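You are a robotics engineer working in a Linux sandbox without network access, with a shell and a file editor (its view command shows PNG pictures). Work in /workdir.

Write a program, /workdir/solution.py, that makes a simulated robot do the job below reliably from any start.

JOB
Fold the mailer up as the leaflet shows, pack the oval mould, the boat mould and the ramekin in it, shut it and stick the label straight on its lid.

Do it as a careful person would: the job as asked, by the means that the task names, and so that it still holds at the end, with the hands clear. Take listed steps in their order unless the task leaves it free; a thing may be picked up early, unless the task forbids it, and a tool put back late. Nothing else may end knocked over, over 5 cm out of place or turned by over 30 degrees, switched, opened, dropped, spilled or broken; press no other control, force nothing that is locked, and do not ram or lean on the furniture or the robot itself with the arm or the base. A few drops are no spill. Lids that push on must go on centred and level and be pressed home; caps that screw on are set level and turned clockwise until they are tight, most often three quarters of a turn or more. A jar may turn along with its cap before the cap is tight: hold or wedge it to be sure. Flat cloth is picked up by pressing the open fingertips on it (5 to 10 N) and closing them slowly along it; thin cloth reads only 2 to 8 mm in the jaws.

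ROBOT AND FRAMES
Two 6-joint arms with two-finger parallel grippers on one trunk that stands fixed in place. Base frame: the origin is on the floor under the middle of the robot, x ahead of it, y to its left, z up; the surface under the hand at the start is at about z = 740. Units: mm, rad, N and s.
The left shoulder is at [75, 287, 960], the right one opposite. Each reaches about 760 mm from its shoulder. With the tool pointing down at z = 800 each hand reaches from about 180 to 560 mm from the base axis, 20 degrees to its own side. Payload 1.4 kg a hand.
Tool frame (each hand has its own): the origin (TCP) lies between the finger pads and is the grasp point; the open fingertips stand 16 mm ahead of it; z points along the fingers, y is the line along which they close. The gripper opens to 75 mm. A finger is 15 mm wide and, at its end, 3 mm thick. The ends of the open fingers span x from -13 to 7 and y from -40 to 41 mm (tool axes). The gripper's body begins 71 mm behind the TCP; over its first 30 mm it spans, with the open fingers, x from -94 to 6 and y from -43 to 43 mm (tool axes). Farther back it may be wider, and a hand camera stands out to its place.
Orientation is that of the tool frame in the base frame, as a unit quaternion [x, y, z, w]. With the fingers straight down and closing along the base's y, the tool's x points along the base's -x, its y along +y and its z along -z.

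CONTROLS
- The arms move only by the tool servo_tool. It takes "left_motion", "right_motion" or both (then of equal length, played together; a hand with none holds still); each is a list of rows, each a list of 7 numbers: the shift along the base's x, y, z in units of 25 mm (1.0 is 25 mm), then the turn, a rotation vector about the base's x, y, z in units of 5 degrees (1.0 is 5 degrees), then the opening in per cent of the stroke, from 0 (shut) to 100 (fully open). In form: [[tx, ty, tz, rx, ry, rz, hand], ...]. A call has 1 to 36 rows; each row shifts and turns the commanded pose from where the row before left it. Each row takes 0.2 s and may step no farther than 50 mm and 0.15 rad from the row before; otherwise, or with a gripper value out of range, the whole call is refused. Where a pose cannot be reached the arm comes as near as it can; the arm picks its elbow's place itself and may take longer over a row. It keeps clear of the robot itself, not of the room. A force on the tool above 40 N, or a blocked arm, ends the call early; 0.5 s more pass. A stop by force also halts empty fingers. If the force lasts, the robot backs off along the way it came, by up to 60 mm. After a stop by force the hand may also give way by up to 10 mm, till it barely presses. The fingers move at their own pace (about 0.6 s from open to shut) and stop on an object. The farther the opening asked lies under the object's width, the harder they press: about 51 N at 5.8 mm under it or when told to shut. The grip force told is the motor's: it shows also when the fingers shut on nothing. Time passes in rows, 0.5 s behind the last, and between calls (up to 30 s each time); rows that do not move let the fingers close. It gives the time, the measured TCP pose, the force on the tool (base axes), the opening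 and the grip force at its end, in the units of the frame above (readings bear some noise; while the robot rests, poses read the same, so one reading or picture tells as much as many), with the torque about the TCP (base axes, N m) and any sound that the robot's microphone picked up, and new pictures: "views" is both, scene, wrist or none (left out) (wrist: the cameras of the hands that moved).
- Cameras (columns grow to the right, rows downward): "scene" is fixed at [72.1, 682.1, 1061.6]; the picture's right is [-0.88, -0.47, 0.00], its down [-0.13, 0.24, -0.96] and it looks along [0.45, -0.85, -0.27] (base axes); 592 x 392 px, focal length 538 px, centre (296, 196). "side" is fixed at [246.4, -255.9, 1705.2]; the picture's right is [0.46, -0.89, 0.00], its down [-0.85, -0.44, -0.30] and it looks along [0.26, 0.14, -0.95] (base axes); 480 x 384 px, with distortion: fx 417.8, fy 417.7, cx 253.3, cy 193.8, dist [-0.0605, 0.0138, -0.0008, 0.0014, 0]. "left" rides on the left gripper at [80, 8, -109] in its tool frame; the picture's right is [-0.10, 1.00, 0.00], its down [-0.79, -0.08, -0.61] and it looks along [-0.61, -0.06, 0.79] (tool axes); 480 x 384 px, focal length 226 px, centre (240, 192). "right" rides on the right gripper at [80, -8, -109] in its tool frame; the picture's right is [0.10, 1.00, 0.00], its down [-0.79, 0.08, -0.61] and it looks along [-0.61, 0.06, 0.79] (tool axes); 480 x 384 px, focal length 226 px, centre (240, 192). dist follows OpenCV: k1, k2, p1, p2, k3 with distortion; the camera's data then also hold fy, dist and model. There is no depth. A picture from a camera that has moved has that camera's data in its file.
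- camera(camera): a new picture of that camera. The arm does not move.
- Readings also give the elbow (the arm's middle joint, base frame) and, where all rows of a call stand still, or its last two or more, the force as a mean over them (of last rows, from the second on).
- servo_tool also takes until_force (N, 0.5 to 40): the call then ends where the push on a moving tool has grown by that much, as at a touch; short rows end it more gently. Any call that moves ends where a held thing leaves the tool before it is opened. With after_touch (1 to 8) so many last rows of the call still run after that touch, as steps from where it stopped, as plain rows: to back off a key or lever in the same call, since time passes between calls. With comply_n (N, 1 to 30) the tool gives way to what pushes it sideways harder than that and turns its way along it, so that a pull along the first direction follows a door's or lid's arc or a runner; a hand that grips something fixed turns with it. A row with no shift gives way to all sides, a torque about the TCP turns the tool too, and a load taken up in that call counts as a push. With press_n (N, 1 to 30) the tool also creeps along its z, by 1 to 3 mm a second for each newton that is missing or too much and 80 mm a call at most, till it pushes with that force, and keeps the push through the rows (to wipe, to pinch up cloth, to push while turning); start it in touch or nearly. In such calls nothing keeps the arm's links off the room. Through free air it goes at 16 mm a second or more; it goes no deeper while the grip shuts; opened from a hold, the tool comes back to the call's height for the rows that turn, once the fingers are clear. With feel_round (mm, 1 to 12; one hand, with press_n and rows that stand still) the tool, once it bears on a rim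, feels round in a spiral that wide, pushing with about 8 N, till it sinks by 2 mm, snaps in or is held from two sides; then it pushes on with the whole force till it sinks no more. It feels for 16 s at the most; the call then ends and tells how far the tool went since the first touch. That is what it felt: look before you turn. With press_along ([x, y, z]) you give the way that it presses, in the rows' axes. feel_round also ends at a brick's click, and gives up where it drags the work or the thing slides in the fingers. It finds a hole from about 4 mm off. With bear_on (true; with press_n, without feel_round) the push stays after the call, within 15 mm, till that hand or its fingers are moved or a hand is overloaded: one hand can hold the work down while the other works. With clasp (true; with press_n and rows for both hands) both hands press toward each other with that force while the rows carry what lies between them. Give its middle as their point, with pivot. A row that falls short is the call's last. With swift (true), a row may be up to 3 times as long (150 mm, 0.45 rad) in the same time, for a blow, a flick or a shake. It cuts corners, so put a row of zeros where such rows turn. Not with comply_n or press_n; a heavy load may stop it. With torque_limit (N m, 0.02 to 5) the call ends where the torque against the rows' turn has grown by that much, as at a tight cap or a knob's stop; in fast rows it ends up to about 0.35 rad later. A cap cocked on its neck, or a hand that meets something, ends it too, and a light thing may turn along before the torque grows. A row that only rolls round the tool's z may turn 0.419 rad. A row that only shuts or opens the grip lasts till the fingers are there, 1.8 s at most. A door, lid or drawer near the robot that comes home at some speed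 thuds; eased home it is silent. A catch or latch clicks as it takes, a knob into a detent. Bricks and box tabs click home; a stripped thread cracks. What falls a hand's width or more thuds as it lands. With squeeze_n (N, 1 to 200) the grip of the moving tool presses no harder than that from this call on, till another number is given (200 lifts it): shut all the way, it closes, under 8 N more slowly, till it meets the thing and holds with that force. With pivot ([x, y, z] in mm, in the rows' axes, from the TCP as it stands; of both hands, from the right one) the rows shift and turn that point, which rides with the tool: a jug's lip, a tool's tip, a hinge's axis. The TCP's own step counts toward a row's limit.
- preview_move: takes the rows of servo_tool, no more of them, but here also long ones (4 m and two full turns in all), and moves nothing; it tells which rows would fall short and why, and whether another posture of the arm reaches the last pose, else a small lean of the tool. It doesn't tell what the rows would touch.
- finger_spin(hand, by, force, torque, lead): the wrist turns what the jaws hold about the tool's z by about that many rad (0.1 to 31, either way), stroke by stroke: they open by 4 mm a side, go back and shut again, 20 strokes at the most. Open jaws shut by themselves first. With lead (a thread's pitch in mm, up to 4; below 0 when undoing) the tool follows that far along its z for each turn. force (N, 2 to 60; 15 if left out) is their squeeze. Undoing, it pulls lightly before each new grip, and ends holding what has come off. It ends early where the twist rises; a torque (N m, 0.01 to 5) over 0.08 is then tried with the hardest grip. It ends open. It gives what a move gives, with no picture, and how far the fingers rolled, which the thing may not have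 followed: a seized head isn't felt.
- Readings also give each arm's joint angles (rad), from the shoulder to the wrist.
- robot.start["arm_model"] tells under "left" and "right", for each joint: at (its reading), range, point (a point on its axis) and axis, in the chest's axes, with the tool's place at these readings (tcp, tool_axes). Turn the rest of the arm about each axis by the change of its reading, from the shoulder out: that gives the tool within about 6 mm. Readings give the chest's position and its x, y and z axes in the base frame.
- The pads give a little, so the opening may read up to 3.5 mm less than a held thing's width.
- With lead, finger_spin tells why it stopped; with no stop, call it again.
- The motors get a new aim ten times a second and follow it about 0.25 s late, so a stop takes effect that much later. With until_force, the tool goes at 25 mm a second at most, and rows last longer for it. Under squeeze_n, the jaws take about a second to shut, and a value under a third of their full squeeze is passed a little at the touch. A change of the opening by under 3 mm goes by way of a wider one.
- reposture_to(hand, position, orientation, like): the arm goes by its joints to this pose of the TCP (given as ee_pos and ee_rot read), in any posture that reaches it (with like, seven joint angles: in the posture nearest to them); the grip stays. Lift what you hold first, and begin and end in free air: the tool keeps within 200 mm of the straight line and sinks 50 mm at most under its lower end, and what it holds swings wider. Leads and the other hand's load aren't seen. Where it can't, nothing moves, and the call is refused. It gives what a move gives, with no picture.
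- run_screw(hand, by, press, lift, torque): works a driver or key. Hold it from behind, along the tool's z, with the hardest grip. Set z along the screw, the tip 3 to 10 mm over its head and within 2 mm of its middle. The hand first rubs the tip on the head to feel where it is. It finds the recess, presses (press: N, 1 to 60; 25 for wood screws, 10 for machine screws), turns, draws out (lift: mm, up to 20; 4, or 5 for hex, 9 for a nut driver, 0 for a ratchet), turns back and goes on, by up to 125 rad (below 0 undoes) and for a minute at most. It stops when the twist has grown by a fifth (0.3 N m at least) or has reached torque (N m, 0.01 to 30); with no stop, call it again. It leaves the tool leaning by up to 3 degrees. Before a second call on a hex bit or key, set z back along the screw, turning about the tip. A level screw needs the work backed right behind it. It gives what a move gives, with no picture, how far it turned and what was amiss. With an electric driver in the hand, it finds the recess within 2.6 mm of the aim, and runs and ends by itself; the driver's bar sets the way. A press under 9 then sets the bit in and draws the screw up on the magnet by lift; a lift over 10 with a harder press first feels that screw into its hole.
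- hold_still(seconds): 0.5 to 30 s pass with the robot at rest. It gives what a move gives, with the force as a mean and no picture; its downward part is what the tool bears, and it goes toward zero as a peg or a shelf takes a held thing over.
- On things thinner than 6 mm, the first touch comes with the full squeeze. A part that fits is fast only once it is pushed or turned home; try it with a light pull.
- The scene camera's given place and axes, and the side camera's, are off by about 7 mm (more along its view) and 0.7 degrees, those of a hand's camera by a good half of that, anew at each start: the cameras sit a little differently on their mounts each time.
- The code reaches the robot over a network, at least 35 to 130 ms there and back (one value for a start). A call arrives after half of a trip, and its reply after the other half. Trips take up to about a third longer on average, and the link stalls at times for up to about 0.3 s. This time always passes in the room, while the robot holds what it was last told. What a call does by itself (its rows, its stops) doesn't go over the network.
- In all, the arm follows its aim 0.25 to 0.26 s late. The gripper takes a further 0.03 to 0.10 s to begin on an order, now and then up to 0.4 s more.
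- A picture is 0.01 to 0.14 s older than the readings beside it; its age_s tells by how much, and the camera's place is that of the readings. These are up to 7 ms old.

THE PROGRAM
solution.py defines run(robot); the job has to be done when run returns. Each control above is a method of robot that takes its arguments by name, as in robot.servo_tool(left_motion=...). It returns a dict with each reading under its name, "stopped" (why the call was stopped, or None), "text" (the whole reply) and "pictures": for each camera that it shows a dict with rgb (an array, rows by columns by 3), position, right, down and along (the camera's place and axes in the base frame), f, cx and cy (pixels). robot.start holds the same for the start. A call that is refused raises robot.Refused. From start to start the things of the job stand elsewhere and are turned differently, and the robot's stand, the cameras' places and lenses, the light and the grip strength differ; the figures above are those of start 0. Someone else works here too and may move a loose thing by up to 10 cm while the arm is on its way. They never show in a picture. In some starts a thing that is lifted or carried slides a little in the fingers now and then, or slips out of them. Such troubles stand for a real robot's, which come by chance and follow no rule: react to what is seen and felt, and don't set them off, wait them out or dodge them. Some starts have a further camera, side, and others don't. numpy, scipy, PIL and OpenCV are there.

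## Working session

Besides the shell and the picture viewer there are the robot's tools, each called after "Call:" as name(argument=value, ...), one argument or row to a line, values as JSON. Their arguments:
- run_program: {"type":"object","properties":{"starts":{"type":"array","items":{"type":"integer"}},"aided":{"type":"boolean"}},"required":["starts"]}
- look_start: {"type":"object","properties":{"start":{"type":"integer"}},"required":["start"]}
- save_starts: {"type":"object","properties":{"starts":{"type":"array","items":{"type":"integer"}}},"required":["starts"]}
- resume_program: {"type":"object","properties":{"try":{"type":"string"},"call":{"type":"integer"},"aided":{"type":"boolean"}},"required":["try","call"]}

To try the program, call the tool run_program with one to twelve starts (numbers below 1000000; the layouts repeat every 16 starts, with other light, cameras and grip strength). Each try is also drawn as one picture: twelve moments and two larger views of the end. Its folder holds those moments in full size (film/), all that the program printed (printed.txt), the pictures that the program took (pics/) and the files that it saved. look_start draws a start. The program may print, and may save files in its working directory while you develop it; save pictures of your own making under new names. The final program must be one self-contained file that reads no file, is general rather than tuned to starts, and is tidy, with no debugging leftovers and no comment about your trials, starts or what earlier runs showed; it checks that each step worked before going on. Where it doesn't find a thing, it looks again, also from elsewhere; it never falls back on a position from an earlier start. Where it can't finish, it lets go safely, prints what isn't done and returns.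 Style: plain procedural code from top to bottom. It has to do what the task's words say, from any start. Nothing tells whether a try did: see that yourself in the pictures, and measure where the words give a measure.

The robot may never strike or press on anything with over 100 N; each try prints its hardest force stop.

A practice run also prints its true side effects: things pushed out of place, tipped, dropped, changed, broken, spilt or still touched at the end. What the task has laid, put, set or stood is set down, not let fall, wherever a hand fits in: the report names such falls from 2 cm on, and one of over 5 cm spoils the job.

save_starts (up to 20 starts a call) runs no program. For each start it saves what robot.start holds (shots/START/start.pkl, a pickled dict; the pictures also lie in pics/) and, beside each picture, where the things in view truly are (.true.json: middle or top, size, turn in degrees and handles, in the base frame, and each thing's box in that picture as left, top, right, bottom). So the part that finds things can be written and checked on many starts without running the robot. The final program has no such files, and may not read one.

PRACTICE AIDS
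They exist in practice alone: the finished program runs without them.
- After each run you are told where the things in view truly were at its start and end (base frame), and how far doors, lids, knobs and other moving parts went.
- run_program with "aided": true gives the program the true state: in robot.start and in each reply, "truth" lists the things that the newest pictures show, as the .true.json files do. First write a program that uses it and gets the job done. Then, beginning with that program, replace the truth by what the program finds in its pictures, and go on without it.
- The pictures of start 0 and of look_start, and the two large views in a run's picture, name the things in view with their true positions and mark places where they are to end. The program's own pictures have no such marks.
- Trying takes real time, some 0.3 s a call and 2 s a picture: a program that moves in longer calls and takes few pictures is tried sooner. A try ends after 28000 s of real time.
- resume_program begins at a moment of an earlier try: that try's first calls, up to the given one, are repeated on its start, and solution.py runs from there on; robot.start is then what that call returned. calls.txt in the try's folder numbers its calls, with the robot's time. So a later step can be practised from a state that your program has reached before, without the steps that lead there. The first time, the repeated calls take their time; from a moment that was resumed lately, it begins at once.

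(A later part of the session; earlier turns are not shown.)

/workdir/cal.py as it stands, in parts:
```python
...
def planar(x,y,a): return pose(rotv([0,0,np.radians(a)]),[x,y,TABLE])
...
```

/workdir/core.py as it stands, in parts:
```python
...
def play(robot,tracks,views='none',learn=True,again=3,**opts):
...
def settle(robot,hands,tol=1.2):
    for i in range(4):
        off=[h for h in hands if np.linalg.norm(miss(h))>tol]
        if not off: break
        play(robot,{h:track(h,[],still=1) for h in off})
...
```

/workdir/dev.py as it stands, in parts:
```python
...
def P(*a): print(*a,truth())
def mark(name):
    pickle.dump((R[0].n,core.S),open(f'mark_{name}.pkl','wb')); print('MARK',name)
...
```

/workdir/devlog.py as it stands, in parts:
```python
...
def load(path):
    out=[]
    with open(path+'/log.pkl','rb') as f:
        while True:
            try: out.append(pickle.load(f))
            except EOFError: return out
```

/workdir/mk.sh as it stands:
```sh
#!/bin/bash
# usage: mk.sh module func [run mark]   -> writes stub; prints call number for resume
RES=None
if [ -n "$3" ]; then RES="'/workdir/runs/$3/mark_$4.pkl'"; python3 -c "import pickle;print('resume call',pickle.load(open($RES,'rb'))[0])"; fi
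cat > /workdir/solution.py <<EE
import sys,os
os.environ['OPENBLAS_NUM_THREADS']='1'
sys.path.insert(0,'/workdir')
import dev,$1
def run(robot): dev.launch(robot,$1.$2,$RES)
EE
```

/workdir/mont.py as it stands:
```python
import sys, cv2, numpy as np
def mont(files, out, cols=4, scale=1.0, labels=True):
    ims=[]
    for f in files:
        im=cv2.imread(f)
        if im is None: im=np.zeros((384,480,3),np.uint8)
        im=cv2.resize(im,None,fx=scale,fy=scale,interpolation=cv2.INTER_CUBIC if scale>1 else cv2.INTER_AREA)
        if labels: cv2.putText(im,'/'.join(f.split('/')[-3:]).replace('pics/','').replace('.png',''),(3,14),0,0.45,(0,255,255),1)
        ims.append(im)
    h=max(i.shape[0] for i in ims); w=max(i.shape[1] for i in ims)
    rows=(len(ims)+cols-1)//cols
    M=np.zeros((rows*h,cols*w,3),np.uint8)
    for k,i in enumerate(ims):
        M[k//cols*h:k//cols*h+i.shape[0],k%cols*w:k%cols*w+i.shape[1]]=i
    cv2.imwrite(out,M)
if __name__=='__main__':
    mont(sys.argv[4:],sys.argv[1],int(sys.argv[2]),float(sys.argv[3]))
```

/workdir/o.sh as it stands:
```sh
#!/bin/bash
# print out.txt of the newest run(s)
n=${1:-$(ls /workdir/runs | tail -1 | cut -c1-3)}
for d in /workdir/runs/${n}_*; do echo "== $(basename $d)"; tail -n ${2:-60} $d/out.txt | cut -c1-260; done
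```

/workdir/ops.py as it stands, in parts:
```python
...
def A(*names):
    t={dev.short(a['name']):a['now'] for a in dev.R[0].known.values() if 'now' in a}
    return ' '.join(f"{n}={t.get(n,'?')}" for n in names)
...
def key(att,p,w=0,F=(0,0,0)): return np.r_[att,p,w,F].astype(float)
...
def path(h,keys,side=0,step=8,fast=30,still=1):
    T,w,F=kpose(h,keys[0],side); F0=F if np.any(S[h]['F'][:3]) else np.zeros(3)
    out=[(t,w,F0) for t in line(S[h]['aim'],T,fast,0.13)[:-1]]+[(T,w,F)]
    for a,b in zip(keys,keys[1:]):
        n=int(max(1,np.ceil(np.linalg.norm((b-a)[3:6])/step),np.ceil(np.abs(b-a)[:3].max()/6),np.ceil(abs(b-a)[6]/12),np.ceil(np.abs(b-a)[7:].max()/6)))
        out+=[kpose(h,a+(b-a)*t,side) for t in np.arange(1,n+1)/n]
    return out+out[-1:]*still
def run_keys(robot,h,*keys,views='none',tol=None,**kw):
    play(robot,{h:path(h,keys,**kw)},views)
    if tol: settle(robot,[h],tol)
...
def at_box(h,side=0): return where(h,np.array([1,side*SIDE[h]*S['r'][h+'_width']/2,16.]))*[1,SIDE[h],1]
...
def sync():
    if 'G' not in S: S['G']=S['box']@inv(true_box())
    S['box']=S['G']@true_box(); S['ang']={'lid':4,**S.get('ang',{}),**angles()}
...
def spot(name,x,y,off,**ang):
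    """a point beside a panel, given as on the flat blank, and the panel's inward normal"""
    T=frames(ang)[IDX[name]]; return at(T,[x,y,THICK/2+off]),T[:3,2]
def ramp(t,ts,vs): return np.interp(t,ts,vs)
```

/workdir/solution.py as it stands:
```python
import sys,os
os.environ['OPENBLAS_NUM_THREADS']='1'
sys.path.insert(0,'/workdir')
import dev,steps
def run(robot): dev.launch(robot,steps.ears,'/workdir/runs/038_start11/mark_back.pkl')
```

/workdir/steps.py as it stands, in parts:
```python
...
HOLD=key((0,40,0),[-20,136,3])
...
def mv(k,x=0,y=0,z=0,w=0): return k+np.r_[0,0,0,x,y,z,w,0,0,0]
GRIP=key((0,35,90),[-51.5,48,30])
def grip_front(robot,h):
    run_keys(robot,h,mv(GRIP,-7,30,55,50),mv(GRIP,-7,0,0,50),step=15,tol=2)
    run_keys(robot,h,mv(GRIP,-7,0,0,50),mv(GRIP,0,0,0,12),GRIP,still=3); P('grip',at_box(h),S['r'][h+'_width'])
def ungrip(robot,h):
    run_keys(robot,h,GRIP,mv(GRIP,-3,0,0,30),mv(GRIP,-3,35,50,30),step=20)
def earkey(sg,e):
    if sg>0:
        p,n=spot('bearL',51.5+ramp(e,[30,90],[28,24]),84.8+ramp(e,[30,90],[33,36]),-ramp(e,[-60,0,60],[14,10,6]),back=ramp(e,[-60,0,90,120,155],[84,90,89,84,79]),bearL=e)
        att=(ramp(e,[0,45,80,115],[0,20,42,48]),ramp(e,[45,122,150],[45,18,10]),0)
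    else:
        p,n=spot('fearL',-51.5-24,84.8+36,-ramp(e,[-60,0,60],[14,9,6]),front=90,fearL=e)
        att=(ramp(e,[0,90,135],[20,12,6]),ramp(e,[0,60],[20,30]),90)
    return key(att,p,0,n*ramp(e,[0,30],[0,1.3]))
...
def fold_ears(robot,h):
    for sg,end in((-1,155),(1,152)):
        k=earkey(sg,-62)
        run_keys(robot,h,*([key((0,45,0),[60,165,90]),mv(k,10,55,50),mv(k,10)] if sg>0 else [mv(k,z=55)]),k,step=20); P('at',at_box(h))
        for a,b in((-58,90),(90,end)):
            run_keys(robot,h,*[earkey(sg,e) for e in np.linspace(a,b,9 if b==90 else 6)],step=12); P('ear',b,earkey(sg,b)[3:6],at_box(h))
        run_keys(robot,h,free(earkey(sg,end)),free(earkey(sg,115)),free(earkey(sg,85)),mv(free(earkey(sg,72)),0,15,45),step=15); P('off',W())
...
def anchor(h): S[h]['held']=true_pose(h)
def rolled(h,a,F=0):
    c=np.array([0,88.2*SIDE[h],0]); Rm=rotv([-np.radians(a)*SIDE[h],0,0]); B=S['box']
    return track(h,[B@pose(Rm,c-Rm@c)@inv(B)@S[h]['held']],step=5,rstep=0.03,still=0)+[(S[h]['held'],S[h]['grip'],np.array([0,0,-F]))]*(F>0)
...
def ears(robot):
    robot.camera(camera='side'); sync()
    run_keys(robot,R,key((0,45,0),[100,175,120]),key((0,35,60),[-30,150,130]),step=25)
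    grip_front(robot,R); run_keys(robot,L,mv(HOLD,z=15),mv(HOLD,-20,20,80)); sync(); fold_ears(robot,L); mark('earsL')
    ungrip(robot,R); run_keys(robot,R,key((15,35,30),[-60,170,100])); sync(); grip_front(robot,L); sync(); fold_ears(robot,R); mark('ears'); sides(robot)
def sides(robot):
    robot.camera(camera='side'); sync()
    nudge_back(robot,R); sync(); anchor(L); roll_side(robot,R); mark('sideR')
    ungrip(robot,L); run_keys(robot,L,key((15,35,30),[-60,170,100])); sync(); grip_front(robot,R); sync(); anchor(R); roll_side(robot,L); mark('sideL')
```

```bash
cd /workdir && ./o.sh "" 80
```

```text
== 041_start11
77 grip [-54.1  47.5  31. ] 2.2 Lbear=-36 Lfear=-42 Ltop=2 Rfear=-42 back=93 front=90 @[420.0, -21.0, 742.0] -4 t0
79 at [-90.6  89.1  24.9] Rbear=-36 @[421.0, -21.0, 742.0] -4 t0
80 ear 90 [-15.5  90.8  25.5] [-16.   91.   27.9] Lfear=88 @[426.0, -26.0, 742.0] -5 t0
81 ear 155 [-30.8  54.7  25.5] [-31.2  55.6  27. ] Lfear=164 back=91 @[424.0, -26.0, 742.0] -5 t0
82 off front=90.5 back=91.3 lid=? Lfear=86 @[424.0, -25.0, 742.0] -4 t0
82 unreachable left [548. 113. 827.] 11.3 [0.1 1.4 0.4 1.3 0.8 0.1]
82 unreachable left [546.  99. 814.] 8.3 [0.2 1.4 0.4 1.3 0.8 0.1]
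82 unreachable left [545.  85. 802.] 6.2 [0.2 1.4 0.3 1.2 0.8 0.1]
82 unreachable left [543.  72. 789.] 4.9 [0.2 1.5 0.3 1.2 0.8 0.2]
82 unreachable left [542.  58. 777.] 4.5 [0.2 1.5 0.3 1.2 0.8 0.2]
83 at [96.2 84.8 26.6] lid=-3 @[424.0, -25.0, 742.0] -4 t0
84 STOP stopped in row 18 (left hand): the force on the tool passed its limit 
84 ear 90 [15.9 90.8 26.1] [-2.5 92.8 31. ] Lbear=5 @[424.0, -25.0, 742.0] -4 t0
85 ear 152 [34.1 55.8 29.2] [45.3 47.8 41.3] back=89 @[424.0, -25.0, 742.0] -4 t0
86 off front=90.7 back=88.6 lid=-3.1 Lfear=70 @[423.0, -25.0, 742.0] -4 t0
86 MARK earsL
91 grip [-49.1  45.9  35.5] 2.7  @[424.0, -25.0, 742.0] -4 t0
92 at [-92.7  92.7  21.6]  @[425.0, -25.0, 742.0] -4 t0
93 ear 90 [-15.5  90.8  25.5] [-20.5  91.7  24.8] Rfear=86 @[430.0, -19.0, 742.0] -3 t0
94 ear 155 [-30.8  54.7  25.5] [-28.3  60.8  25.8] Rfear=164 @[430.0, -19.0, 741.0] -4 t0
95 off front=90.5 back=88.2 lid=-3.2 Rfear=86 @[430.0, -19.0, 742.0] -4 t0
96 at [84.7 89.2 16.3] Rbear=-25 @[430.0, -19.0, 742.0] -4 t0
97 ear 90 [15.9 90.8 26.1] [14.9 82.3 29.6] Rbear=5 @[428.0, -20.0, 742.0] -4 t0
98 ear 152 [34.1 55.8 29.2] [39.5 51.5 36.3]  @[429.0, -21.0, 742.0] -4 t0
99 off front=90.9 back=89.7 lid=-3.2 Rfear=68 @[428.0, -21.0, 742.0] -4 t0
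99 MARK ears
102 nudge [ 63.2  56.6 144.9] front=90.8 back=91.0 lid=-3.2 back=91 @[428.0, -21.0, 741.0] -4 t0
104 rolled front=91.2 back=79.3 lid=-3.3 Linner=3 Louter=4 Ltop=8 back=79 @[429.0, -17.0, 775.0] -4 t14
105 under [ -2.4 175.9  68. ] Lbear=6 Rinner=6 Router=3 @[430.0, -13.0, 773.0] -4 t14
106 60 [ -6.4 145.   92.3] front=91.5 back=78.9 lid=-3.3 Lbear=5 Louter=1 Ltop=1 Rinner=-0 Router=1 @[429.0, -23.0, 741.0] -4 t0
107 side [-10.1  90.7 105.9] front=91.6 back=77.4 lid=-3.3 back=77 front=92 @[429.0, -23.0, 741.0] -4 t0
108 over [-8.  39.  61.1] [-16.4  43.8  50.7]  @[429.0, -23.0, 741.0] -4 t0
108 MARK overright
109 tuck 60 [-4.  60.1 19.3] 33.1 [] Rfear=82 @[428.0, -23.0, 741.0] -4 t0
110 tuck 80 [-2.3 71.3 16.3] 18.2 [] Rfear=87 @[428.0, -23.0, 741.0] -4 t0
111 tuck 90 [-1.3 79.3 18.6] 9.1 [] Rfear=89 @[428.0, -24.0, 741.0] -4 t0
112 shut [-1.6 84.  18.3] 6.2 []  @[428.0, -24.0, 741.0] -4 t0
113 drag [ 1.3 83.3 11.8] 14.3 [] Rfear=86 @[428.0, -24.0, 741.0] -4 t0
114 off []  @[428.0, -24.0, 741.0] -4 t0
115 press [-7.2 87.4 47.8] [] Rfear=84 @[428.0, -24.0, 741.0] -4 t0
116 press [-3.6 89.  41.2] [] Rfear=82 @[428.0, -24.0, 742.0] -4 t0
117 up [] Rfear=73 @[428.0, -24.0, 741.0] -4 t0
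117 MARK sideR
123 grip [-50.7  48.1  28. ] 2.3 Linner=1 @[423.0, -22.0, 742.0] -2 t0
124 rolled front=91.3 back=70.4 lid=-3.3 Router=4 back=70 @[424.0, -29.0, 769.0] -3 t13
125 under [ -5.2 178.5  70.7] Linner=7 Louter=4 Ltop=8 Rbear=9 Router=6 @[424.0, -31.0, 767.0] -3 t13
126 60 [ -7.  141.8  98.7] front=90.6 back=70.4 lid=-3.3 Linner=-1 Louter=1 Ltop=28 Rbear=5 Router=1 @[424.0, -21.0, 742.0] -2 t0
127 side [ -5.2  87.9 113.2] front=90.7 back=69.9 lid=-3.3  @[424.0, -21.0, 742.0] -2 t0
128 over [-8.  39.  61.1] [-14.8  46.   54.7]  @[424.0, -21.0, 741.0] -2 t0
128 MARK overleft
129 tuck 60 [-6.4 58.8 23.5] 32.9 [] Lfear=83 @[424.0, -20.0, 741.0] -2 t0
130 tuck 80 [-1.9 70.3 22. ] 18.2 [] Lfear=87 @[424.0, -20.0, 741.0] -2 t0
131 tuck 90 [-2.1 77.2 19.5] 10.2 []  @[424.0, -20.0, 741.0] -2 t0
132 shut [-0.4 81.5 20.8] 6.5 [] Lfear=91 @[424.0, -20.0, 741.0] -2 t0
133 drag [ 0.4 83.3 15.4] 13.8 [] Lfear=86 @[424.0, -20.0, 741.0] -2 t0
134 off []  @[424.0, -20.0, 741.0] -2 t0
135 press [-6.6 85.8 45.7] [] Lfear=83 @[424.0, -20.0, 741.0] -2 t0
136 press [-1.8 89.9 36.7] [] Lfear=80 @[423.0, -20.0, 742.0] -2 t0
137 up [] Lfear=78 @[422.0, -19.0, 741.0] -1 t0
137 MARK sideL
137 MARK end
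137 END real 216 cpu 5 sim 304.1
```

```bash
cd /workdir && cat > exp8.py <<'E'
from steps import *
def run(robot):
    robot.camera(camera='side'); sync(); h=R
    ungrip(robot,R); run_keys(robot,R,key((15,35,30),[-60,170,100])); sync(); grip_front(robot,L); sync()
    k=earkey(1,-62)
    run_keys(robot,h,key((0,45,0),[60,165,90]),mv(k,10,55,50),mv(k,10),k,step=20); P('at',k[3:6],at_box(h))
    for e in (-45,-30,-15,0,10,20,30,45,60,75,90):
        run_keys(robot,h,earkey(1,e),fast=10); robot.camera(camera='side' if e%20 else 'right'); P(e,earkey(1,e)[3:6],at_box(h),A('back','Rbear','Router'))
E
./mk.sh exp8 run 041_start11 earsL
```

```text
resume call 86
```

Call:
resume_program(
  try="041_start11",
  call=86,
  aided=true,
)

```text
start 11: the program ran to its end; ended at 204 s after 32 calls; force stops 0; side effects: sb box front is still touched; sb box right back ear is still touched; picture: runs/042_start11/film.png
truly, at the start (base frame, mm): mailer middle [427.0, -25.0, 741.0], turned -90.0 degrees; oval mould middle [450.0, -374.0, 749.0], turned -26.0 degrees; mailer inside top [431.0, -25.0, 743.0], turned -90.0 degrees; boat mould middle [470.0, 304.0, 748.0], turned 167.0 degrees; ramekin middle [577.0, 300.0, 751.0], turned 129.0 degrees; label middle [524.0, -355.0, 815.0], turned -90.0 degrees; mailer right front ear middle [348.0, -132.0, 741.0], turned to -0.0 degrees (shut 90.0, open 0.0); mailer left front ear middle [348.0, 83.0, 741.0], turned to -0.0 degrees (shut 90.0, open 0.0); mailer right wall top middle [427.0, -174.0, 741.0], turned to -0.0 degrees (shut 90.0, open 0.0); mailer right outer wall middle [427.0, -142.0, 741.0], turned to -0.0 degrees (shut 90.0, open 0.0); mailer right inner wall middle [427.0, -206.0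, 741.0], turned to -0.0 degrees (shut 90.0, open 0.0); mailer left wall top middle [427.0, 125.0, 741.0], turned to -0.0 degrees (shut 90.0, open 0.0); mailer left outer wall middle [427.0, 93.0, 741.0], turned to -0.0 degrees (shut 90.0, open 0.0); mailer left inner wall middle [427.0, 157.0, 741.0], turned to -0.0 degrees (shut 90.0, open 0.0); mailer front wall middle [347.0, -24.0, 741.0], turned to -0.0 degrees (shut 90.0, open 0.0); mailer right back ear middle [506.0, -132.0, 741.0], turned to 0.0 degrees (shut 90.0, open 0.0)
truly, at the end (base frame, mm): mailer middle [444.0, -27.0, 741.0], turned -94.0 degrees; oval mould middle [450.0, -374.0, 749.0], turned -26.0 degrees; mailer inside top [448.0, -27.0, 743.0], turned -94.0 degrees; boat mould middle [470.0, 304.0, 748.0], turned 167.0 degrees; ramekin middle [577.0, 300.0, 751.0], turned 129.0 degrees; label middle [524.0, -355.0, 815.0], turned -90.0 degrees; mailer right outer wall middle [436.0, -144.0, 742.0], turned to 0.0 degrees (shut 90.0, open 0.0); mailer left front ear middle [421.0, 62.0, 769.0], turned to 85.5 degrees (shut 90.0, open 0.0); mailer front wall middle [392.0, -23.0, 770.0], turned to 89.9 degrees (shut 90.0, open 0.0); mailer right wall top middle [433.0, -176.0, 742.0], turned to 0.1 degrees (shut 90.0, open 0.0); mailer right front ear middle [370.0, -123.0, 769.0], turned to -41.9 degrees (shut 90.0, open 0.0); mailer right lid wing middle [489.0, -128.0, 850.0], turned to -0.0 degrees (shut 90.0, open 0.0); mailer right inner wall middle [431.0, -208.0, 742.0], turned to 0.0 degrees (shut 90.0, open 0.0); mailer left outer wall middle [452.0, 91.0, 742.0], turned to 0.1 degrees (shut 90.0, open 0.0); mailer back wall middle [494.0, -30.0, 771.0], turned to 91.2 degrees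 (shut 90.0, open 0.0); mailer left back ear middle [500.0, 77.0, 769.0], turned to 4.4 degrees (shut 90.0, open 0.0)
truly, parts that move: mailer right front ear turns from 90 (shut) to 0 (open) degrees: -0 at the start, -42 to -0 on the way, -41.9 at the end; mailer left front ear turns from 90 (shut) to 0 (open) degrees: -0 at the start, -42 to 164.1 on the way, 85.5 at the end; mailer right wall top turns from 90 (shut) to 0 (open) degrees: -0 at the start, -0 to 0.1 on the way, 0.1 at the end; mailer right outer wall turns from 90 (shut) to 0 (open) degrees: -0 at the start, -0 to -0 on the way, 0 at the end; mailer right inner wall turns from 90 (shut) to 0 (open) degrees: -0 at the start, -0 to -0 on the way, 0 at the end; mailer left wall top turns from 90 (shut) to 0 (open) degrees: -0 at the start, -0 to 1.9 on the way, 1.1 at the end; mailer left outer wall turns from 90 (shut) to 0 (open) degrees: -0 at the start, -0.2 to 0.3 on the way, 0.1 at the end; mailer left inner wall turns from 90 (shut) to 0 (open) degrees: -0 at the start, -0.1 to -0 on the way, -0.1 at the end
```

```bash
cd /workdir && ./o.sh "" 80 | cut -c1-130; ls runs/042_start11/pics | grep right.png
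```

```text
== 042_start11
95 grip [-37.4  42.5  41.5] 2.6 Lbear=4 Lfear=86 Rfear=-42 back=80 front=90 @[442.0, -28.0, 742.0] -4 t0
96 at [89.9 87.9 25.6] [89.3 87.8 17.6] Rbear=-27 @[443.0, -27.0, 742.0] -4 t0
98 -45 [86.1 98.9 26.9] [84.1 96.4 24.9] back=79.6 Rbear=-27.1 Router=0.0  @[443.0, -27.0, 742.0] -4 t0
100 -30 [ 79.8 107.4  28.1] [ 82.3 104.9  24.8] back=79.6 Rbear=-23.3 Router=0.0 Rbear=-23 @[443.0, -27.0, 742.0] -4 t0
102 -15 [ 71.4 113.8  29. ] [ 74.8 114.7  27.2] back=79.6 Rbear=-12.8 Router=0.0 Rbear=-13 @[444.0, -27.0, 741.0] -4 t0
104 0 [ 61.5 117.8  29.5] [ 64.3 116.9  28.5] back=85.9 Rbear=-3.3 Router=0.0 Rbear=-3 back=86 @[444.0, -27.0, 741.0] -4 t0
106 10 [ 55.  118.9  29.5] [ 52.1 117.9  28.4] back=90.9 Rbear=10.4 Router=0.0 Rbear=10 back=91 @[443.0, -27.0, 741.0] -4 t0
108 20 [ 48.5 118.8  29.5] [ 44.8 117.4  26.7] back=90.9 Rbear=22.1 Router=0.0 Rbear=22 @[443.0, -27.0, 741.0] -4 t0
110 30 [ 42.1 117.4  29.6] [ 39.1 116.1  27.2] back=90.9 Rbear=32.5 Router=0.0 Rbear=32 @[443.0, -27.0, 741.0] -4 t0
112 45 [ 32.8 113.6  28.7] [ 31.2 111.8  25.1] back=90.9 Rbear=46.4 Router=0.0 Rbear=46 @[443.0, -27.0, 741.0] -4 t0
114 60 [ 24.9 107.2  27.8] [ 23.8 104.7  25.7] back=90.9 Rbear=62.1 Router=0.0 Rbear=62 @[443.0, -27.0, 741.0] -4 t0
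116 75 [19.4 99.7 27. ] [19.5 96.2 25.8] back=92.1 Rbear=75.9 Router=0.0 Rbear=76 @[443.0, -27.0, 741.0] -4 t0
118 90 [15.9 90.8 26.1] [16.6 84.7 26. ] back=91.2 Rbear=92.7 Router=0.0 Rbear=93 @[444.0, -27.0, 741.0] -4 t0
118 MARK end
118 END real 50 cpu 2 sim None
136_right.png
140_right.png
147_right.png
```

```bash
cd /workdir && python3 - <<'E'
import json,glob,numpy as np,cv2
from vis import *
from cal import planar
ims=[]
for s in range(16):
    T={};cups=[]
    for f in glob.glob(f'shots/{s}/pics/*.true.json'):
        for t in json.load(open(f))['things']:
            if 'cup' in t['name']: cups.append(tuple(t['centre'][:2]))
            T[t['name']]=t
    m=T['mailer']; g=lambda n:(tuple(int(v) for v in T[n]['centre'][:2])+(int(T[n]['yaw']),)) if n in T else None
    cups=sorted(set(cups)); edge=min(c[0] for c in cups)-64 if cups else None
    print(s,'box',g('mailer')[:2],int(m['yaw']+90),'edge',edge,'oval',g('oval mould'),'boat',g('boat mould'),'ram',g('ramekin')[:2] if g('ramekin') else None,'label',g('label'),'cupy',min(c[1] for c in cups) if cups else None)
E
```

```text
0 box (385, -49) -26 edge None oval (408, -349, 83) boat (366, 231, 139) ram (589, 131) label (522, -366, -82) cupy None
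1 box (446, -3) -2 edge None oval (504, -376, -16) boat (445, 265, 95) ram (641, 185) label (591, -348, -102) cupy None
2 box (351, 76) -21 edge 254.0 oval (383, -329, -145) boat (555, 209, -34) ram (365, 321) label (483, -357, -72) cupy 400.0
3 box (403, -59) -33 edge None oval (344, -502, 21) boat (375, 155, -144) ram (597, 59) label (503, -471, -82) cupy None
4 box (435, 0) 20 edge None oval (453, -289, 83) boat (370, 246, 138) ram (561, 153) label (568, -385, -93) cupy None
5 box (389, -88) 5 edge 254.0 oval (327, -413, -169) boat (542, 178, 101) ram (571, 95) label (509, -400, -118) cupy 300.0
6 box (393, -22) -2 edge 254.0 oval (298, -469, -139) boat (447, 225, 81) ram (594, 95) label (503, -381, -74) cupy 300.0
7 box (430, -10) -4 edge None oval (424, -350, 65) boat (415, 253, -109) ram (595, 158) label (545, -293, -79) cupy None
8 box (275, -117) 0 edge 204.0 oval (281, -426, -66) boat (511, 170, 128) ram (419, 116) label (448, -364, -71) cupy 300.0
9 box (419, -167) 35 edge None oval (400, -396, -60) boat (394, 113, -74) ram (522, 109) label (581, -469, -108) cupy None
10 box (479, 9) -10 edge 354.0 oval (430, -268, 3) boat (490, 304, -69) ram (614, 239) label (553, -331, -79) cupy 400.0
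11 box (427, -25) 0 edge None oval (450, -374, -26) boat (470, 304, 167) ram (577, 300) label (524, -355, -90) cupy None
12 box (437, 12) 30 edge None oval (419, -245, -64) boat (356, 181, 27) ram (585, 287) label (516, -356, -82) cupy None
13 box (347, 46) 7 edge 254.0 oval (323, -254, 2) boat (601, 220, -169) ram (408, 311) label (470, -311, -69) cupy 400.0
14 box (436, -7) 6 edge None oval (444, -297, -34) boat (524, 210, -6) ram (393, 255) label (542, -271, -78) cupy None
15 box (325, -41) 33 edge None oval (366, -331, 49) boat (436, 140, -15) ram (321, 251) label (450, -294, -83) cupy None
```

```bash
cd /workdir && python3 mont.py /tmp/m.png 4 0.62 $(for s in 0 1 2 3 4 5 6 7 8 9 10 11 12 13 14 15; do ls shots/$s/pics/000_side.png 2>/dev/null || ls shots/$s/pics/000_scene.png; done)
```

```text
(no output)
```

View /tmp/m.png

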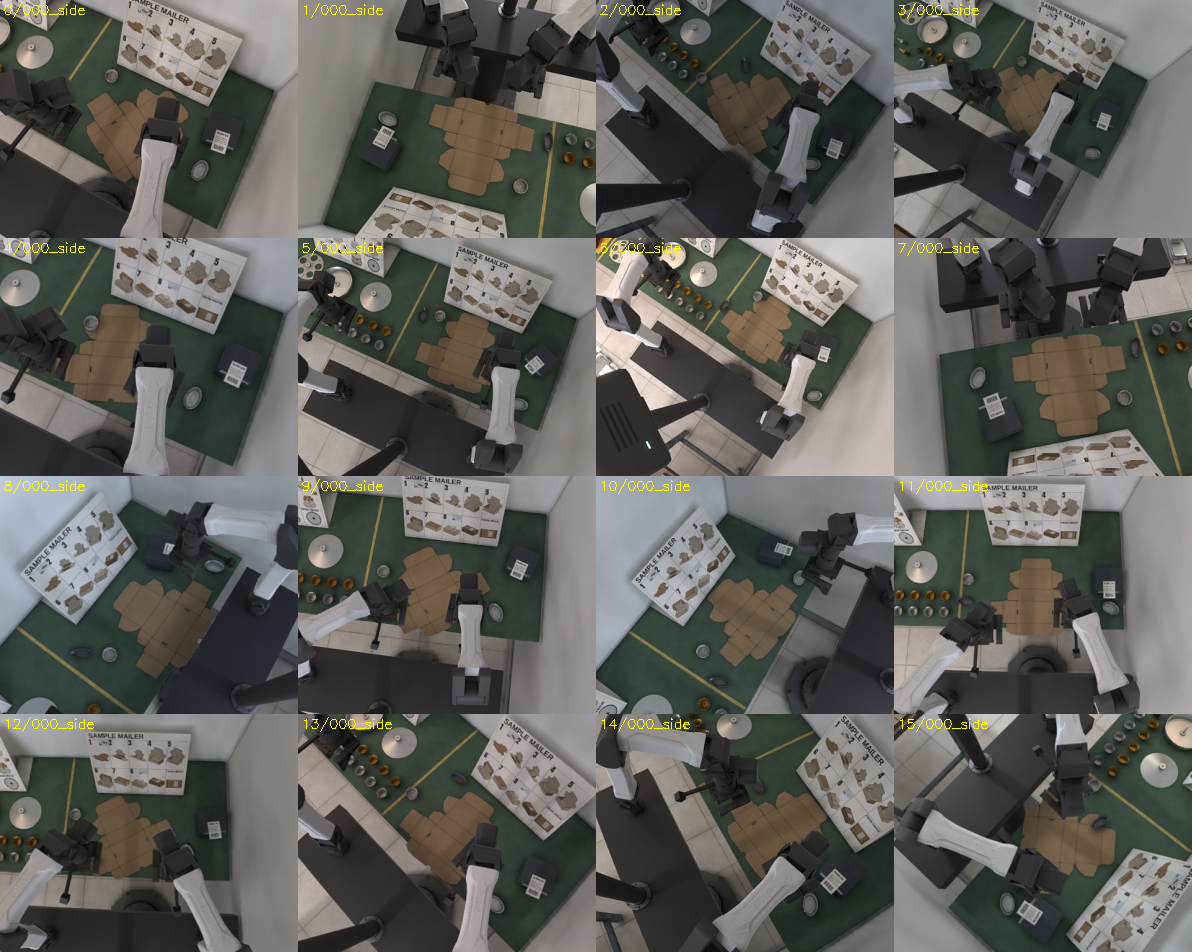

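```bash
cd /workdir
python3 - <<'E'
s=open('steps.py').read()
s=s.replace("p,n=spot('bearL',51.5+ramp(e,[30,90],[28,24]),84.8+ramp(e,[30,90],[33,36])","p,n=spot('bearL',51.5+ramp(e,[-60,-30,45,90],[24,16,16,22]),84.8+ramp(e,[-60,-30],[33,36])")
s=s.replace("att=(ramp(e,[0,45,80,115],[0,20,42,48])","att=(ramp(e,[25,55,80,115],[0,20,42,48])")
s=s.replace("k,step=20); P('at',at_box(h))","k,step=20,tol=2.5); P('at',at_box(h))")
s=s.replace("def rolled(","""def carry(robot,h,B):
    go(robot,h,B@inv(S['box'])@S[h]['aim'],step=10,rstep=0.04,learn=False); S['box']=B
def rolled(""")
s=s.replace("mv(HOLD,-20,20,80)); sync(); fold_ears","mv(HOLD,-20,20,80)); sync(); carry(robot,R,planar(388,-10,0)); sync(); fold_ears")
s=s.replace("ungrip(robot,R); run_keys(robot,R,key((15,35,30),[-60,170,100])); sync(); grip_front(robot,L)","swap(robot,L)")
s=s.replace("ungrip(robot,L); run_keys(robot,L,key((15,35,30),[-60,170,100])); sync(); grip_front(robot,R)","swap(robot,R)")
s=s.replace("def W()","""def swap(robot,h):
    o=OTHER[h]; run_keys(robot,h,mv(GRIP,-7,70,75,50),step=25)
    ungrip(robot,o); run_keys(robot,o,key((15,35,60),[-70,150,100])); sync(); grip_front(robot,h)
def W()""")
open('steps.py','w').write(s)
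E
./mk.sh steps ears 038_start11 back
```

```text
resume call 70
```

Call:
resume_program(
  try="038_start11",
  call=70,
  aided=true,
)

```text
start 11: the program ran to its end; ended at 317 s after 81 calls; force stops 0; side effects: sb box front is still touched; picture: runs/043_start11/film.png
truly, at the start (base frame, mm): mailer middle [427.0, -25.0, 741.0], turned -90.0 degrees; oval mould middle [450.0, -374.0, 749.0], turned -26.0 degrees; mailer inside top [431.0, -25.0, 743.0], turned -90.0 degrees; boat mould middle [470.0, 304.0, 748.0], turned 167.0 degrees; ramekin middle [577.0, 300.0, 751.0], turned 129.0 degrees; label middle [524.0, -355.0, 815.0], turned -90.0 degrees; mailer right front ear middle [348.0, -132.0, 741.0], turned to -0.0 degrees (shut 90.0, open 0.0); mailer left front ear middle [348.0, 83.0, 741.0], turned to -0.0 degrees (shut 90.0, open 0.0); mailer right wall top middle [427.0, -174.0, 741.0], turned to -0.0 degrees (shut 90.0, open 0.0); mailer right outer wall middle [427.0, -142.0, 741.0], turned to -0.0 degrees (shut 90.0, open 0.0); mailer right inner wall middle [427.0, -206.0, 741.0], turned to -0.0 degrees (shut 90.0, open 0.0); mailer left wall top middle [427.0, 125.0, 741.0], turned to -0.0 degrees (shut 90.0, open 0.0); mailer left outer wall middle [427.0, 93.0, 741.0], turned to -0.0 degrees (shut 90.0, open 0.0); mailer left inner wall middle [427.0, 157.0, 741.0], turned to -0.0 degrees (shut 90.0, open 0.0); mailer front wall middle [347.0, -24.0, 741.0], turned to -0.0 degrees (shut 90.0, open 0.0); mailer right back ear middle [506.0, -132.0, 741.0], turned to 0.0 degrees (shut 90.0, open 0.0)
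truly, at the end (base frame, mm): mailer middle [376.0, 1.0, 743.0], turned -85.0 degrees; oval mould middle [450.0, -374.0, 749.0], turned -26.0 degrees; mailer inside top [380.0, 1.0, 744.0], turned -85.0 degrees; boat mould middle [470.0, 304.0, 748.0], turned 167.0 degrees; ramekin middle [577.0, 300.0, 751.0], turned 129.0 degrees; label middle [524.0, -355.0, 815.0], turned -90.0 degrees; mailer right front ear middle [353.0, -88.0, 768.0], turned to 84.6 degrees (shut 90.0, open 0.0); mailer front wall middle [324.0, -3.0, 769.0], turned to 92.6 degrees (shut 90.0, open 0.0); mailer left inner wall middle [365.0, 99.0, 805.0], turned to 70.6 degrees (shut 90.0, open 0.0); mailer left wall top middle [363.0, 125.0, 791.0], turned to 35.4 degrees (shut 90.0, open 0.0); mailer right outer wall middle [385.0, -116.0, 745.0], turned to 3.2 degrees (shut 90.0, open 0.0); mailer left lid wing middle [442.0, 105.0, 851.0], turned to -0.0 degrees (shut 90.0, open 0.0); mailer left outer wall middle [366.0, 107.0, 765.0], turned to 51.7 degrees (shut 90.0, open 0.0); mailer right wall top middle [387.0, -148.0, 748.0], turned to 27.2 degrees (shut 90.0, open 0.0); mailer left front ear middle [340.0, 84.0, 768.0], turned to 88.0 degrees (shut 90.0, open 0.0); mailer right back ear middle [435.0, -102.0, 774.0], turned to 13.5 degrees (shut 90.0, open 0.0)
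truly, parts that move: mailer right front ear turns from 90 (shut) to 0 (open) degrees: -0 at the start, -42 to 163.6 on the way, 84.6 at the end; mailer left front ear turns from 90 (shut) to 0 (open) degrees: -0 at the start, -42 to 166.2 on the way, 88 at the end; mailer right wall top turns from 90 (shut) to 0 (open) degrees: -0 at the start, -0 to 27.2 on the way, 27.2 at the end; mailer right outer wall turns from 90 (shut) to 0 (open) degrees: -0 at the start, -0 to 15.4 on the way, 3.2 at the end; mailer right inner wall turns from 90 (shut) to 0 (open) degrees: -0 at the start, -0.6 to 4.6 on the way, -0.6 at the end; mailer left wall top turns from 90 (shut) to 0 (open) degrees: -0 at the start, -0 to 70.1 on the way, 35.4 at the end; mailer left outer wall turns from 90 (shut) to 0 (open) degrees: -0 at the start, -0.2 to 90.5 on the way, 51.7 at the end; mailer left inner wall turns from 90 (shut) to 0 (open) degrees: -0 at the start, -0.1 to 123.4 on the way, 70.6 at the end
```

```bash
cd /workdir && ./o.sh "" 80 | cut -c1-190
```

```text
== 043_start11
78 grip [-52.9  48.5  29.4] 2.3 Lbear=-36 Lfear=-42 Ltop=2 Rfear=-42 back=93 front=90 @[421.0, -21.0, 742.0] -4 t0
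84 at [-89.4  90.9  25.1] Rbear=-36 @[380.0, -3.0, 742.0] 2 t1
85 ear 90 [-15.5  90.8  25.5] [-20.5  92.5  25.2] Lfear=99 front=89 @[383.0, -4.0, 742.0] 1 t1
86 ear 155 [-30.8  54.7  25.5] [-34.1  51.2  26.6] Lfear=166 back=91 @[381.0, -5.0, 742.0] 2 t0
87 off front=88.9 back=91.4 lid=? Lfear=86 @[379.0, -3.0, 742.0] 2 t1
90 at [88.5 88.7 21.5]  @[378.0, -3.0, 742.0] 2 t1
91 ear 90 [15.9 90.8 24.1] [15.6 83.8 29.9] Lbear=98 back=84 @[377.0, -1.0, 743.0] 2 t1
92 ear 152 [33.7 55.8 27.2] [40.4 48.  35.1] Lbear=167 back=79 lid=-3 @[377.0, -1.0, 743.0] 2 t1
93 off front=88.5 back=79.3 lid=-3.1 Lbear=88 Lfear=73 @[377.0, -1.0, 743.0] 2 t1
93 MARK earsL
100 grip [-52.3  47.4  31. ] 2.3  @[376.0, -1.0, 742.0] 3 t0
104 at [-90.2  89.3  25.3] front=90 @[376.0, -1.0, 742.0] 3 t0
105 ear 90 [-15.5  90.8  25.5] [-16.   93.4  25.6] Rbear=-34 Rfear=88 @[379.0, 2.0, 742.0] 4 t0
106 ear 155 [-30.8  54.7  25.5] [-30.3  56.9  25.3] Rfear=164 @[378.0, 2.0, 742.0] 3 t0
107 off front=90.4 back=80.5 lid=-3.1 Rfear=86 @[378.0, 2.0, 742.0] 3 t0
109 at [91.2 88.6 21.1] Rbear=-27 @[378.0, 2.0, 742.0] 3 t0
110 ear 90 [15.9 90.8 24.1] [16.9 84.1 33. ] Rbear=14 @[377.0, 1.0, 742.0] 3 t0
111 ear 152 [33.7 55.8 27.2] [38.3 53.9 31.5] back=86 @[377.0, 1.0, 742.0] 3 t0
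112 off front=90.8 back=85.9 lid=-3.4 Rfear=70 @[376.0, 1.0, 742.0] 3 t0
112 MARK ears
115 nudge [ 64.2  56.5 151.8] front=90.7 back=90.7 lid=-3.4 back=91 @[377.0, 1.0, 742.0] 3 t0
117 rolled front=89.1 back=90.7 lid=-3.4 Louter=14 @[380.0, 5.0, 769.0] 3 t17
118 under [ -2.7 173.9  67.4] Rinner=5 Router=3 back=89 @[381.0, 7.0, 769.0] 3 t17
119 60 [ -3.6 146.7  91. ] front=92.8 back=88.7 lid=-3.4 Louter=-0 Rinner=-1 Router=0 front=93 @[378.0, 1.0, 743.0] 3 t3
120 side [-11.   91.4 103.1] front=92.8 back=88.7 lid=-3.4  @[378.0, 1.0, 743.0] 3 t3
121 over [-8.  39.  61.1] [-13.4  43.3  54.3] back=71 @[378.0, 1.0, 743.0] 3 t3
121 MARK overright
122 tuck 60 [-2.8 61.3 20.8] 33.6 [] Rfear=76 @[378.0, 1.0, 743.0] 3 t3
123 tuck 80 [ 1.  72.5 18.2] 17.4 [] Rfear=82 @[378.0, 1.0, 743.0] 3 t3
124 tuck 90 [-0.5 79.2 17.7] 9.6 [] Rfear=84 back=72 @[378.0, 1.0, 743.0] 3 t3
125 shut [-0.3 85.3 17.9] 6.8 []  @[378.0, 1.0, 743.0] 3 t3
126 drag [ 1.6 84.4  9.9] 14.5 []  @[378.0, 1.0, 743.0] 3 t3
127 off []  @[378.0, 1.0, 743.0] 3 t3
128 press [-7.1 87.9 49.1] []  @[378.0, 1.0, 743.0] 3 t2
129 press [-7.2 89.6 45.5] []  @[378.0, 1.0, 743.0] 3 t3
130 up []  @[378.0, 1.0, 743.0] 3 t3
130 MARK sideR
136 grip [-49.7  48.9  29.9] 2.4 back=75 front=90 @[378.0, 1.0, 742.0] 4 t0
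137 rolled front=90.7 back=58.5 lid=-3.4 Rbear=24 Router=15 back=58 @[380.0, -5.0, 768.0] 2 t16
138 under [ -9.5 171.6  62.1] Linner=3 Louter=6 Ltop=4 @[381.0, -7.0, 768.0] 2 t17
139 60 [ -6.  143.7  88.4] front=91.1 back=58.4 lid=-3.4 Lfear=87 Linner=6 Louter=52 Ltop=10 Rbear=14 Router=4 @[382.0, 3.0, 743.0] 3 t2
140 side [ -8.   90.3 106. ] front=92.6 back=58.4 lid=-3.4 Lfear=89 Louter=85 front=93 @[382.0, 3.0, 744.0] 3 t3
141 over [-8.  39.  61.1] [-5.4 32.5 65.7] Lbear=95 Linner=25 Louter=88 Ltop=70 back=72 @[382.0, 3.0, 743.0] 3 t3
141 MARK overleft
142 tuck 60 [ 3.2 55.1 28.3] 33.4 [] Lbear=92 Linner=96 Ltop=52 @[383.0, 3.0, 743.0] 3 t2
143 tuck 80 [ 4.9 68.  25.9] 20.0 [] Lbear=89 Linner=113 Ltop=50 front=90 @[383.0, 3.0, 742.0] 3 t0
144 tuck 90 [ 4.7 76.5 23.7] 10.8 [] Linner=123 Louter=90 Ltop=52 @[383.0, 3.0, 742.0] 3 t0
145 shut [ 5.3 83.1 23.8] 10.1 []  @[383.0, 3.0, 742.0] 3 t0
146 drag [ 6.6 79.1 23.9] 15.8 [] Ltop=46 @[383.0, 3.0, 741.0] 3 t0
147 off [] Linner=85 Louter=86 Ltop=37 front=92 @[376.0, 14.0, 749.0] 5 t5
148 STOP stopped in row 4 (left hand): the held thing left the tool; the comman
149 press [ 5.6 78.  66.1] [] Lbear=82 Linner=76 Louter=63 back=76 @[375.0, 2.0, 743.0] 5 t2
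150 press [ 4.6 80.  64.9] [] Linner=78 @[375.0, 2.0, 742.0] 5 t2
151 up [] Lbear=81 Linner=71 Louter=52 Ltop=35 @[376.0, 1.0, 743.0] 5 t3
151 MARK sideL
151 MARK end
151 END real 231 cpu 5 sim 316.8
```

```bash
cd /workdir && cat >> ops.py <<'E'
def trace(robot,h,tr,n=2,names=(),side=0):
    for i in range(0,len(tr),n):
        play(robot,{h:tr[i:i+n]}); T,_,F=tr[i:i+n][-1]
        P(' tr',(at(inv(S['box'])@T,F[3:] if len(F)>3 else TIP)*[1,SIDE[h],1]),at_box(h,side),A(*names))
E
cat > exp8.py <<'E'
from steps import *
def run(robot):
    robot.camera(camera='side'); sync(); h=R
    swap(robot,L); sync(); mark('sw')
    k=earkey(1,-62)
    run_keys(robot,h,key((0,45,0),[60,165,90]),mv(k,10,55,50)); robot.camera(camera='side')
    trace(robot,h,path(h,[mv(k,10,55,50),mv(k,10),k],step=20),2,('back','Rbear'))
    settle(robot,[h],2.5)
    trace(robot,h,path(h,[earkey(1,e) for e in np.linspace(-58,90,9)],step=12),2,('back','Rbear','Router'))
E
./mk.sh exp8 run 043_start11 earsL
```

```text
resume call 93
```

Call:
resume_program(
  try="043_start11",
  call=93,
  aided=true,
)

```text
start 11: the program ran to its end; ended at 214 s after 28 calls; force stops 0; side effects: sb box front is still touched; picture: runs/044_start11/film.png
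truly, at the start (base frame, mm): mailer middle [427.0, -25.0, 741.0], turned -90.0 degrees; oval mould middle [450.0, -374.0, 749.0], turned -26.0 degrees; mailer inside top [431.0, -25.0, 743.0], turned -90.0 degrees; boat mould middle [470.0, 304.0, 748.0], turned 167.0 degrees; ramekin middle [577.0, 300.0, 751.0], turned 129.0 degrees; label middle [524.0, -355.0, 815.0], turned -90.0 degrees; mailer right front ear middle [348.0, -132.0, 741.0], turned to -0.0 degrees (shut 90.0, open 0.0); mailer left front ear middle [348.0, 83.0, 741.0], turned to -0.0 degrees (shut 90.0, open 0.0); mailer right wall top middle [427.0, -174.0, 741.0], turned to -0.0 degrees (shut 90.0, open 0.0); mailer right outer wall middle [427.0, -142.0, 741.0], turned to -0.0 degrees (shut 90.0, open 0.0); mailer right inner wall middle [427.0, -206.0, 741.0], turned to -0.0 degrees (shut 90.0, open 0.0); mailer left wall top middle [427.0, 125.0, 741.0], turned to -0.0 degrees (shut 90.0, open 0.0); mailer left outer wall middle [427.0, 93.0, 741.0], turned to -0.0 degrees (shut 90.0, open 0.0); mailer left inner wall middle [427.0, 157.0, 741.0], turned to -0.0 degrees (shut 90.0, open 0.0); mailer front wall middle [347.0, -24.0, 741.0], turned to -0.0 degrees (shut 90.0, open 0.0); mailer right back ear middle [506.0, -132.0, 741.0], turned to 0.0 degrees (shut 90.0, open 0.0)
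truly, at the end (base frame, mm): mailer middle [373.0, -1.0, 742.0], turned -88.0 degrees; oval mould middle [450.0, -374.0, 749.0], turned -26.0 degrees; mailer inside top [377.0, -1.0, 743.0], turned -88.0 degrees; boat mould middle [470.0, 304.0, 748.0], turned 167.0 degrees; ramekin middle [577.0, 300.0, 751.0], turned 129.0 degrees; label middle [524.0, -355.0, 815.0], turned -90.0 degrees; mailer left front ear middle [340.0, 90.0, 769.0], turned to 70.8 degrees (shut 90.0, open 0.0); mailer right back ear middle [423.0, -106.0, 769.0], turned to 17.4 degrees (shut 90.0, open 0.0); mailer right outer wall middle [377.0, -119.0, 742.0], turned to 0.2 degrees (shut 90.0, open 0.0); mailer front wall middle [322.0, -3.0, 770.0], turned to 91.1 degrees (shut 90.0, open 0.0); mailer right wall top middle [378.0, -151.0, 742.0], turned to 0.0 degrees (shut 90.0, open 0.0); mailer right front ear middle [310.0, -105.0, 769.0], turned to -41.9 degrees (shut 90.0, open 0.0); mailer left outer wall middle [369.0, 116.0, 742.0], turned to 0.2 degrees (shut 90.0, open 0.0); mailer left back ear middle [401.0, 86.0, 771.0], turned to 87.0 degrees (shut 90.0, open 0.0); mailer right lid wing middle [437.0, -98.0, 849.0], turned to -0.0 degrees (shut 90.0, open 0.0); mailer right inner wall middle [379.0, -183.0, 742.0], turned to 0.0 degrees (shut 90.0, open 0.0)
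truly, parts that move: mailer right front ear turns from 90 (shut) to 0 (open) degrees: -0 at the start, -42 to -0 on the way, -41.9 at the end; mailer left front ear turns from 90 (shut) to 0 (open) degrees: -0 at the start, -42 to 165.9 on the way, 70.8 at the end; mailer right wall top turns from 90 (shut) to 0 (open) degrees: -0 at the start, -0 to -0 on the way, 0 at the end; mailer right outer wall turns from 90 (shut) to 0 (open) degrees: -0 at the start, -0 to 0.3 on the way, 0.2 at the end; mailer right inner wall turns from 90 (shut) to 0 (open) degrees: -0 at the start, -0 to -0 on the way, 0 at the end; mailer left wall top turns from 90 (shut) to 0 (open) degrees: -0 at the start, -0 to 1.8 on the way, 1.2 at the end; mailer left outer wall turns from 90 (shut) to 0 (open) degrees: -0 at the start, -0.2 to 0.4 on the way, 0.2 at the end; mailer left inner wall turns from 90 (shut) to 0 (open) degrees: -0 at the start, -0.1 to -0 on the way, -0.1 at the end
```

```bash
cd /workdir && ./o.sh "" 80 | cut -c1-100
```

```text
== 044_start11
102 grip [-53.2  49.9  29.1] 2.1 Lbear=87 Lfear=71 Rfear=-42 back=81 front=90 @[374.0, -2.0, 742.0] 
102 MARK sw
105  tr [ 99.5 129.2  59.1] [ 95.9 127.2  56.6] back=80.6 Rbear=-34.3 Rbear=-34 @[375.0, -3.0, 742.0
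106  tr [ 99.5 101.7  34.1] [ 99.3 101.1  32.6] back=80.6 Rbear=-34.3  @[375.0, -3.0, 742.0] 2 t0
107  tr [89.5 87.9 21.6] [87.2 87.6 16.5] back=80.6 Rbear=-32.3 Rbear=-32 @[375.0, -3.0, 742.0] 2 t0
108  tr [89.5 87.9 21.6] [89.1 87.5 16.9] back=80.6 Rbear=-31.5  @[375.0, -3.0, 742.0] 2 t0
112  tr [87.  97.2 19.5] [ 93.4 100.1  21.8] back=80.6 Rbear=-30.1 Router=0.2 Rbear=-30 @[375.0, -3.
113  tr [ 80.2 109.1  17.2] [ 78.8 108.5  16.7] back=80.6 Rbear=-17.2 Router=0.2 Rbear=-17 @[375.0, 
114  tr [ 69.5 117.3  17. ] [ 69.8 115.9  18.9] back=80.6 Rbear=-8.7 Router=0.2 Rbear=-9 @[374.0, -3
115  tr [ 56.8 121.1  17.5] [ 54.6 120.2  19. ] back=80.6 Rbear=6.5 Router=0.2 Rbear=6 @[373.0, -3.0
116  tr [ 43.9 120.3  17.5] [ 35.3 120.5  18.5] back=80.6 Rbear=32.6 Router=0.2 Rbear=33 @[372.0, -3
117  tr [ 34.  116.4  18. ] [ 18.4 119.9  18. ] back=80.6 Rbear=45.9 Router=0.2 Rbear=46 @[372.0, -2
118  tr [ 26.8 111.6  18.8] [ 12.  113.3  16.8] back=80.6 Rbear=53.7 Router=0.2 Rbear=54 @[373.0, -1
119  tr [ 22.  105.2  20.6] [  7.5 100.7  19.9] back=80.6 Rbear=17.4 Router=0.2 Rbear=17 @[373.0, -1
120  tr [17.7 96.4 22.8] [ 8.9 89.5 25.7] back=80.6 Rbear=17.4 Router=0.2  @[373.0, -1.0, 742.0] 2 t
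121  tr [15.9 90.8 24.1] [14.6 83.6 30.7] back=80.6 Rbear=17.4 Router=0.2  @[373.0, -1.0, 742.0] 2 t
121 MARK end
121 END real 40 cpu 2 sim 214.3
```

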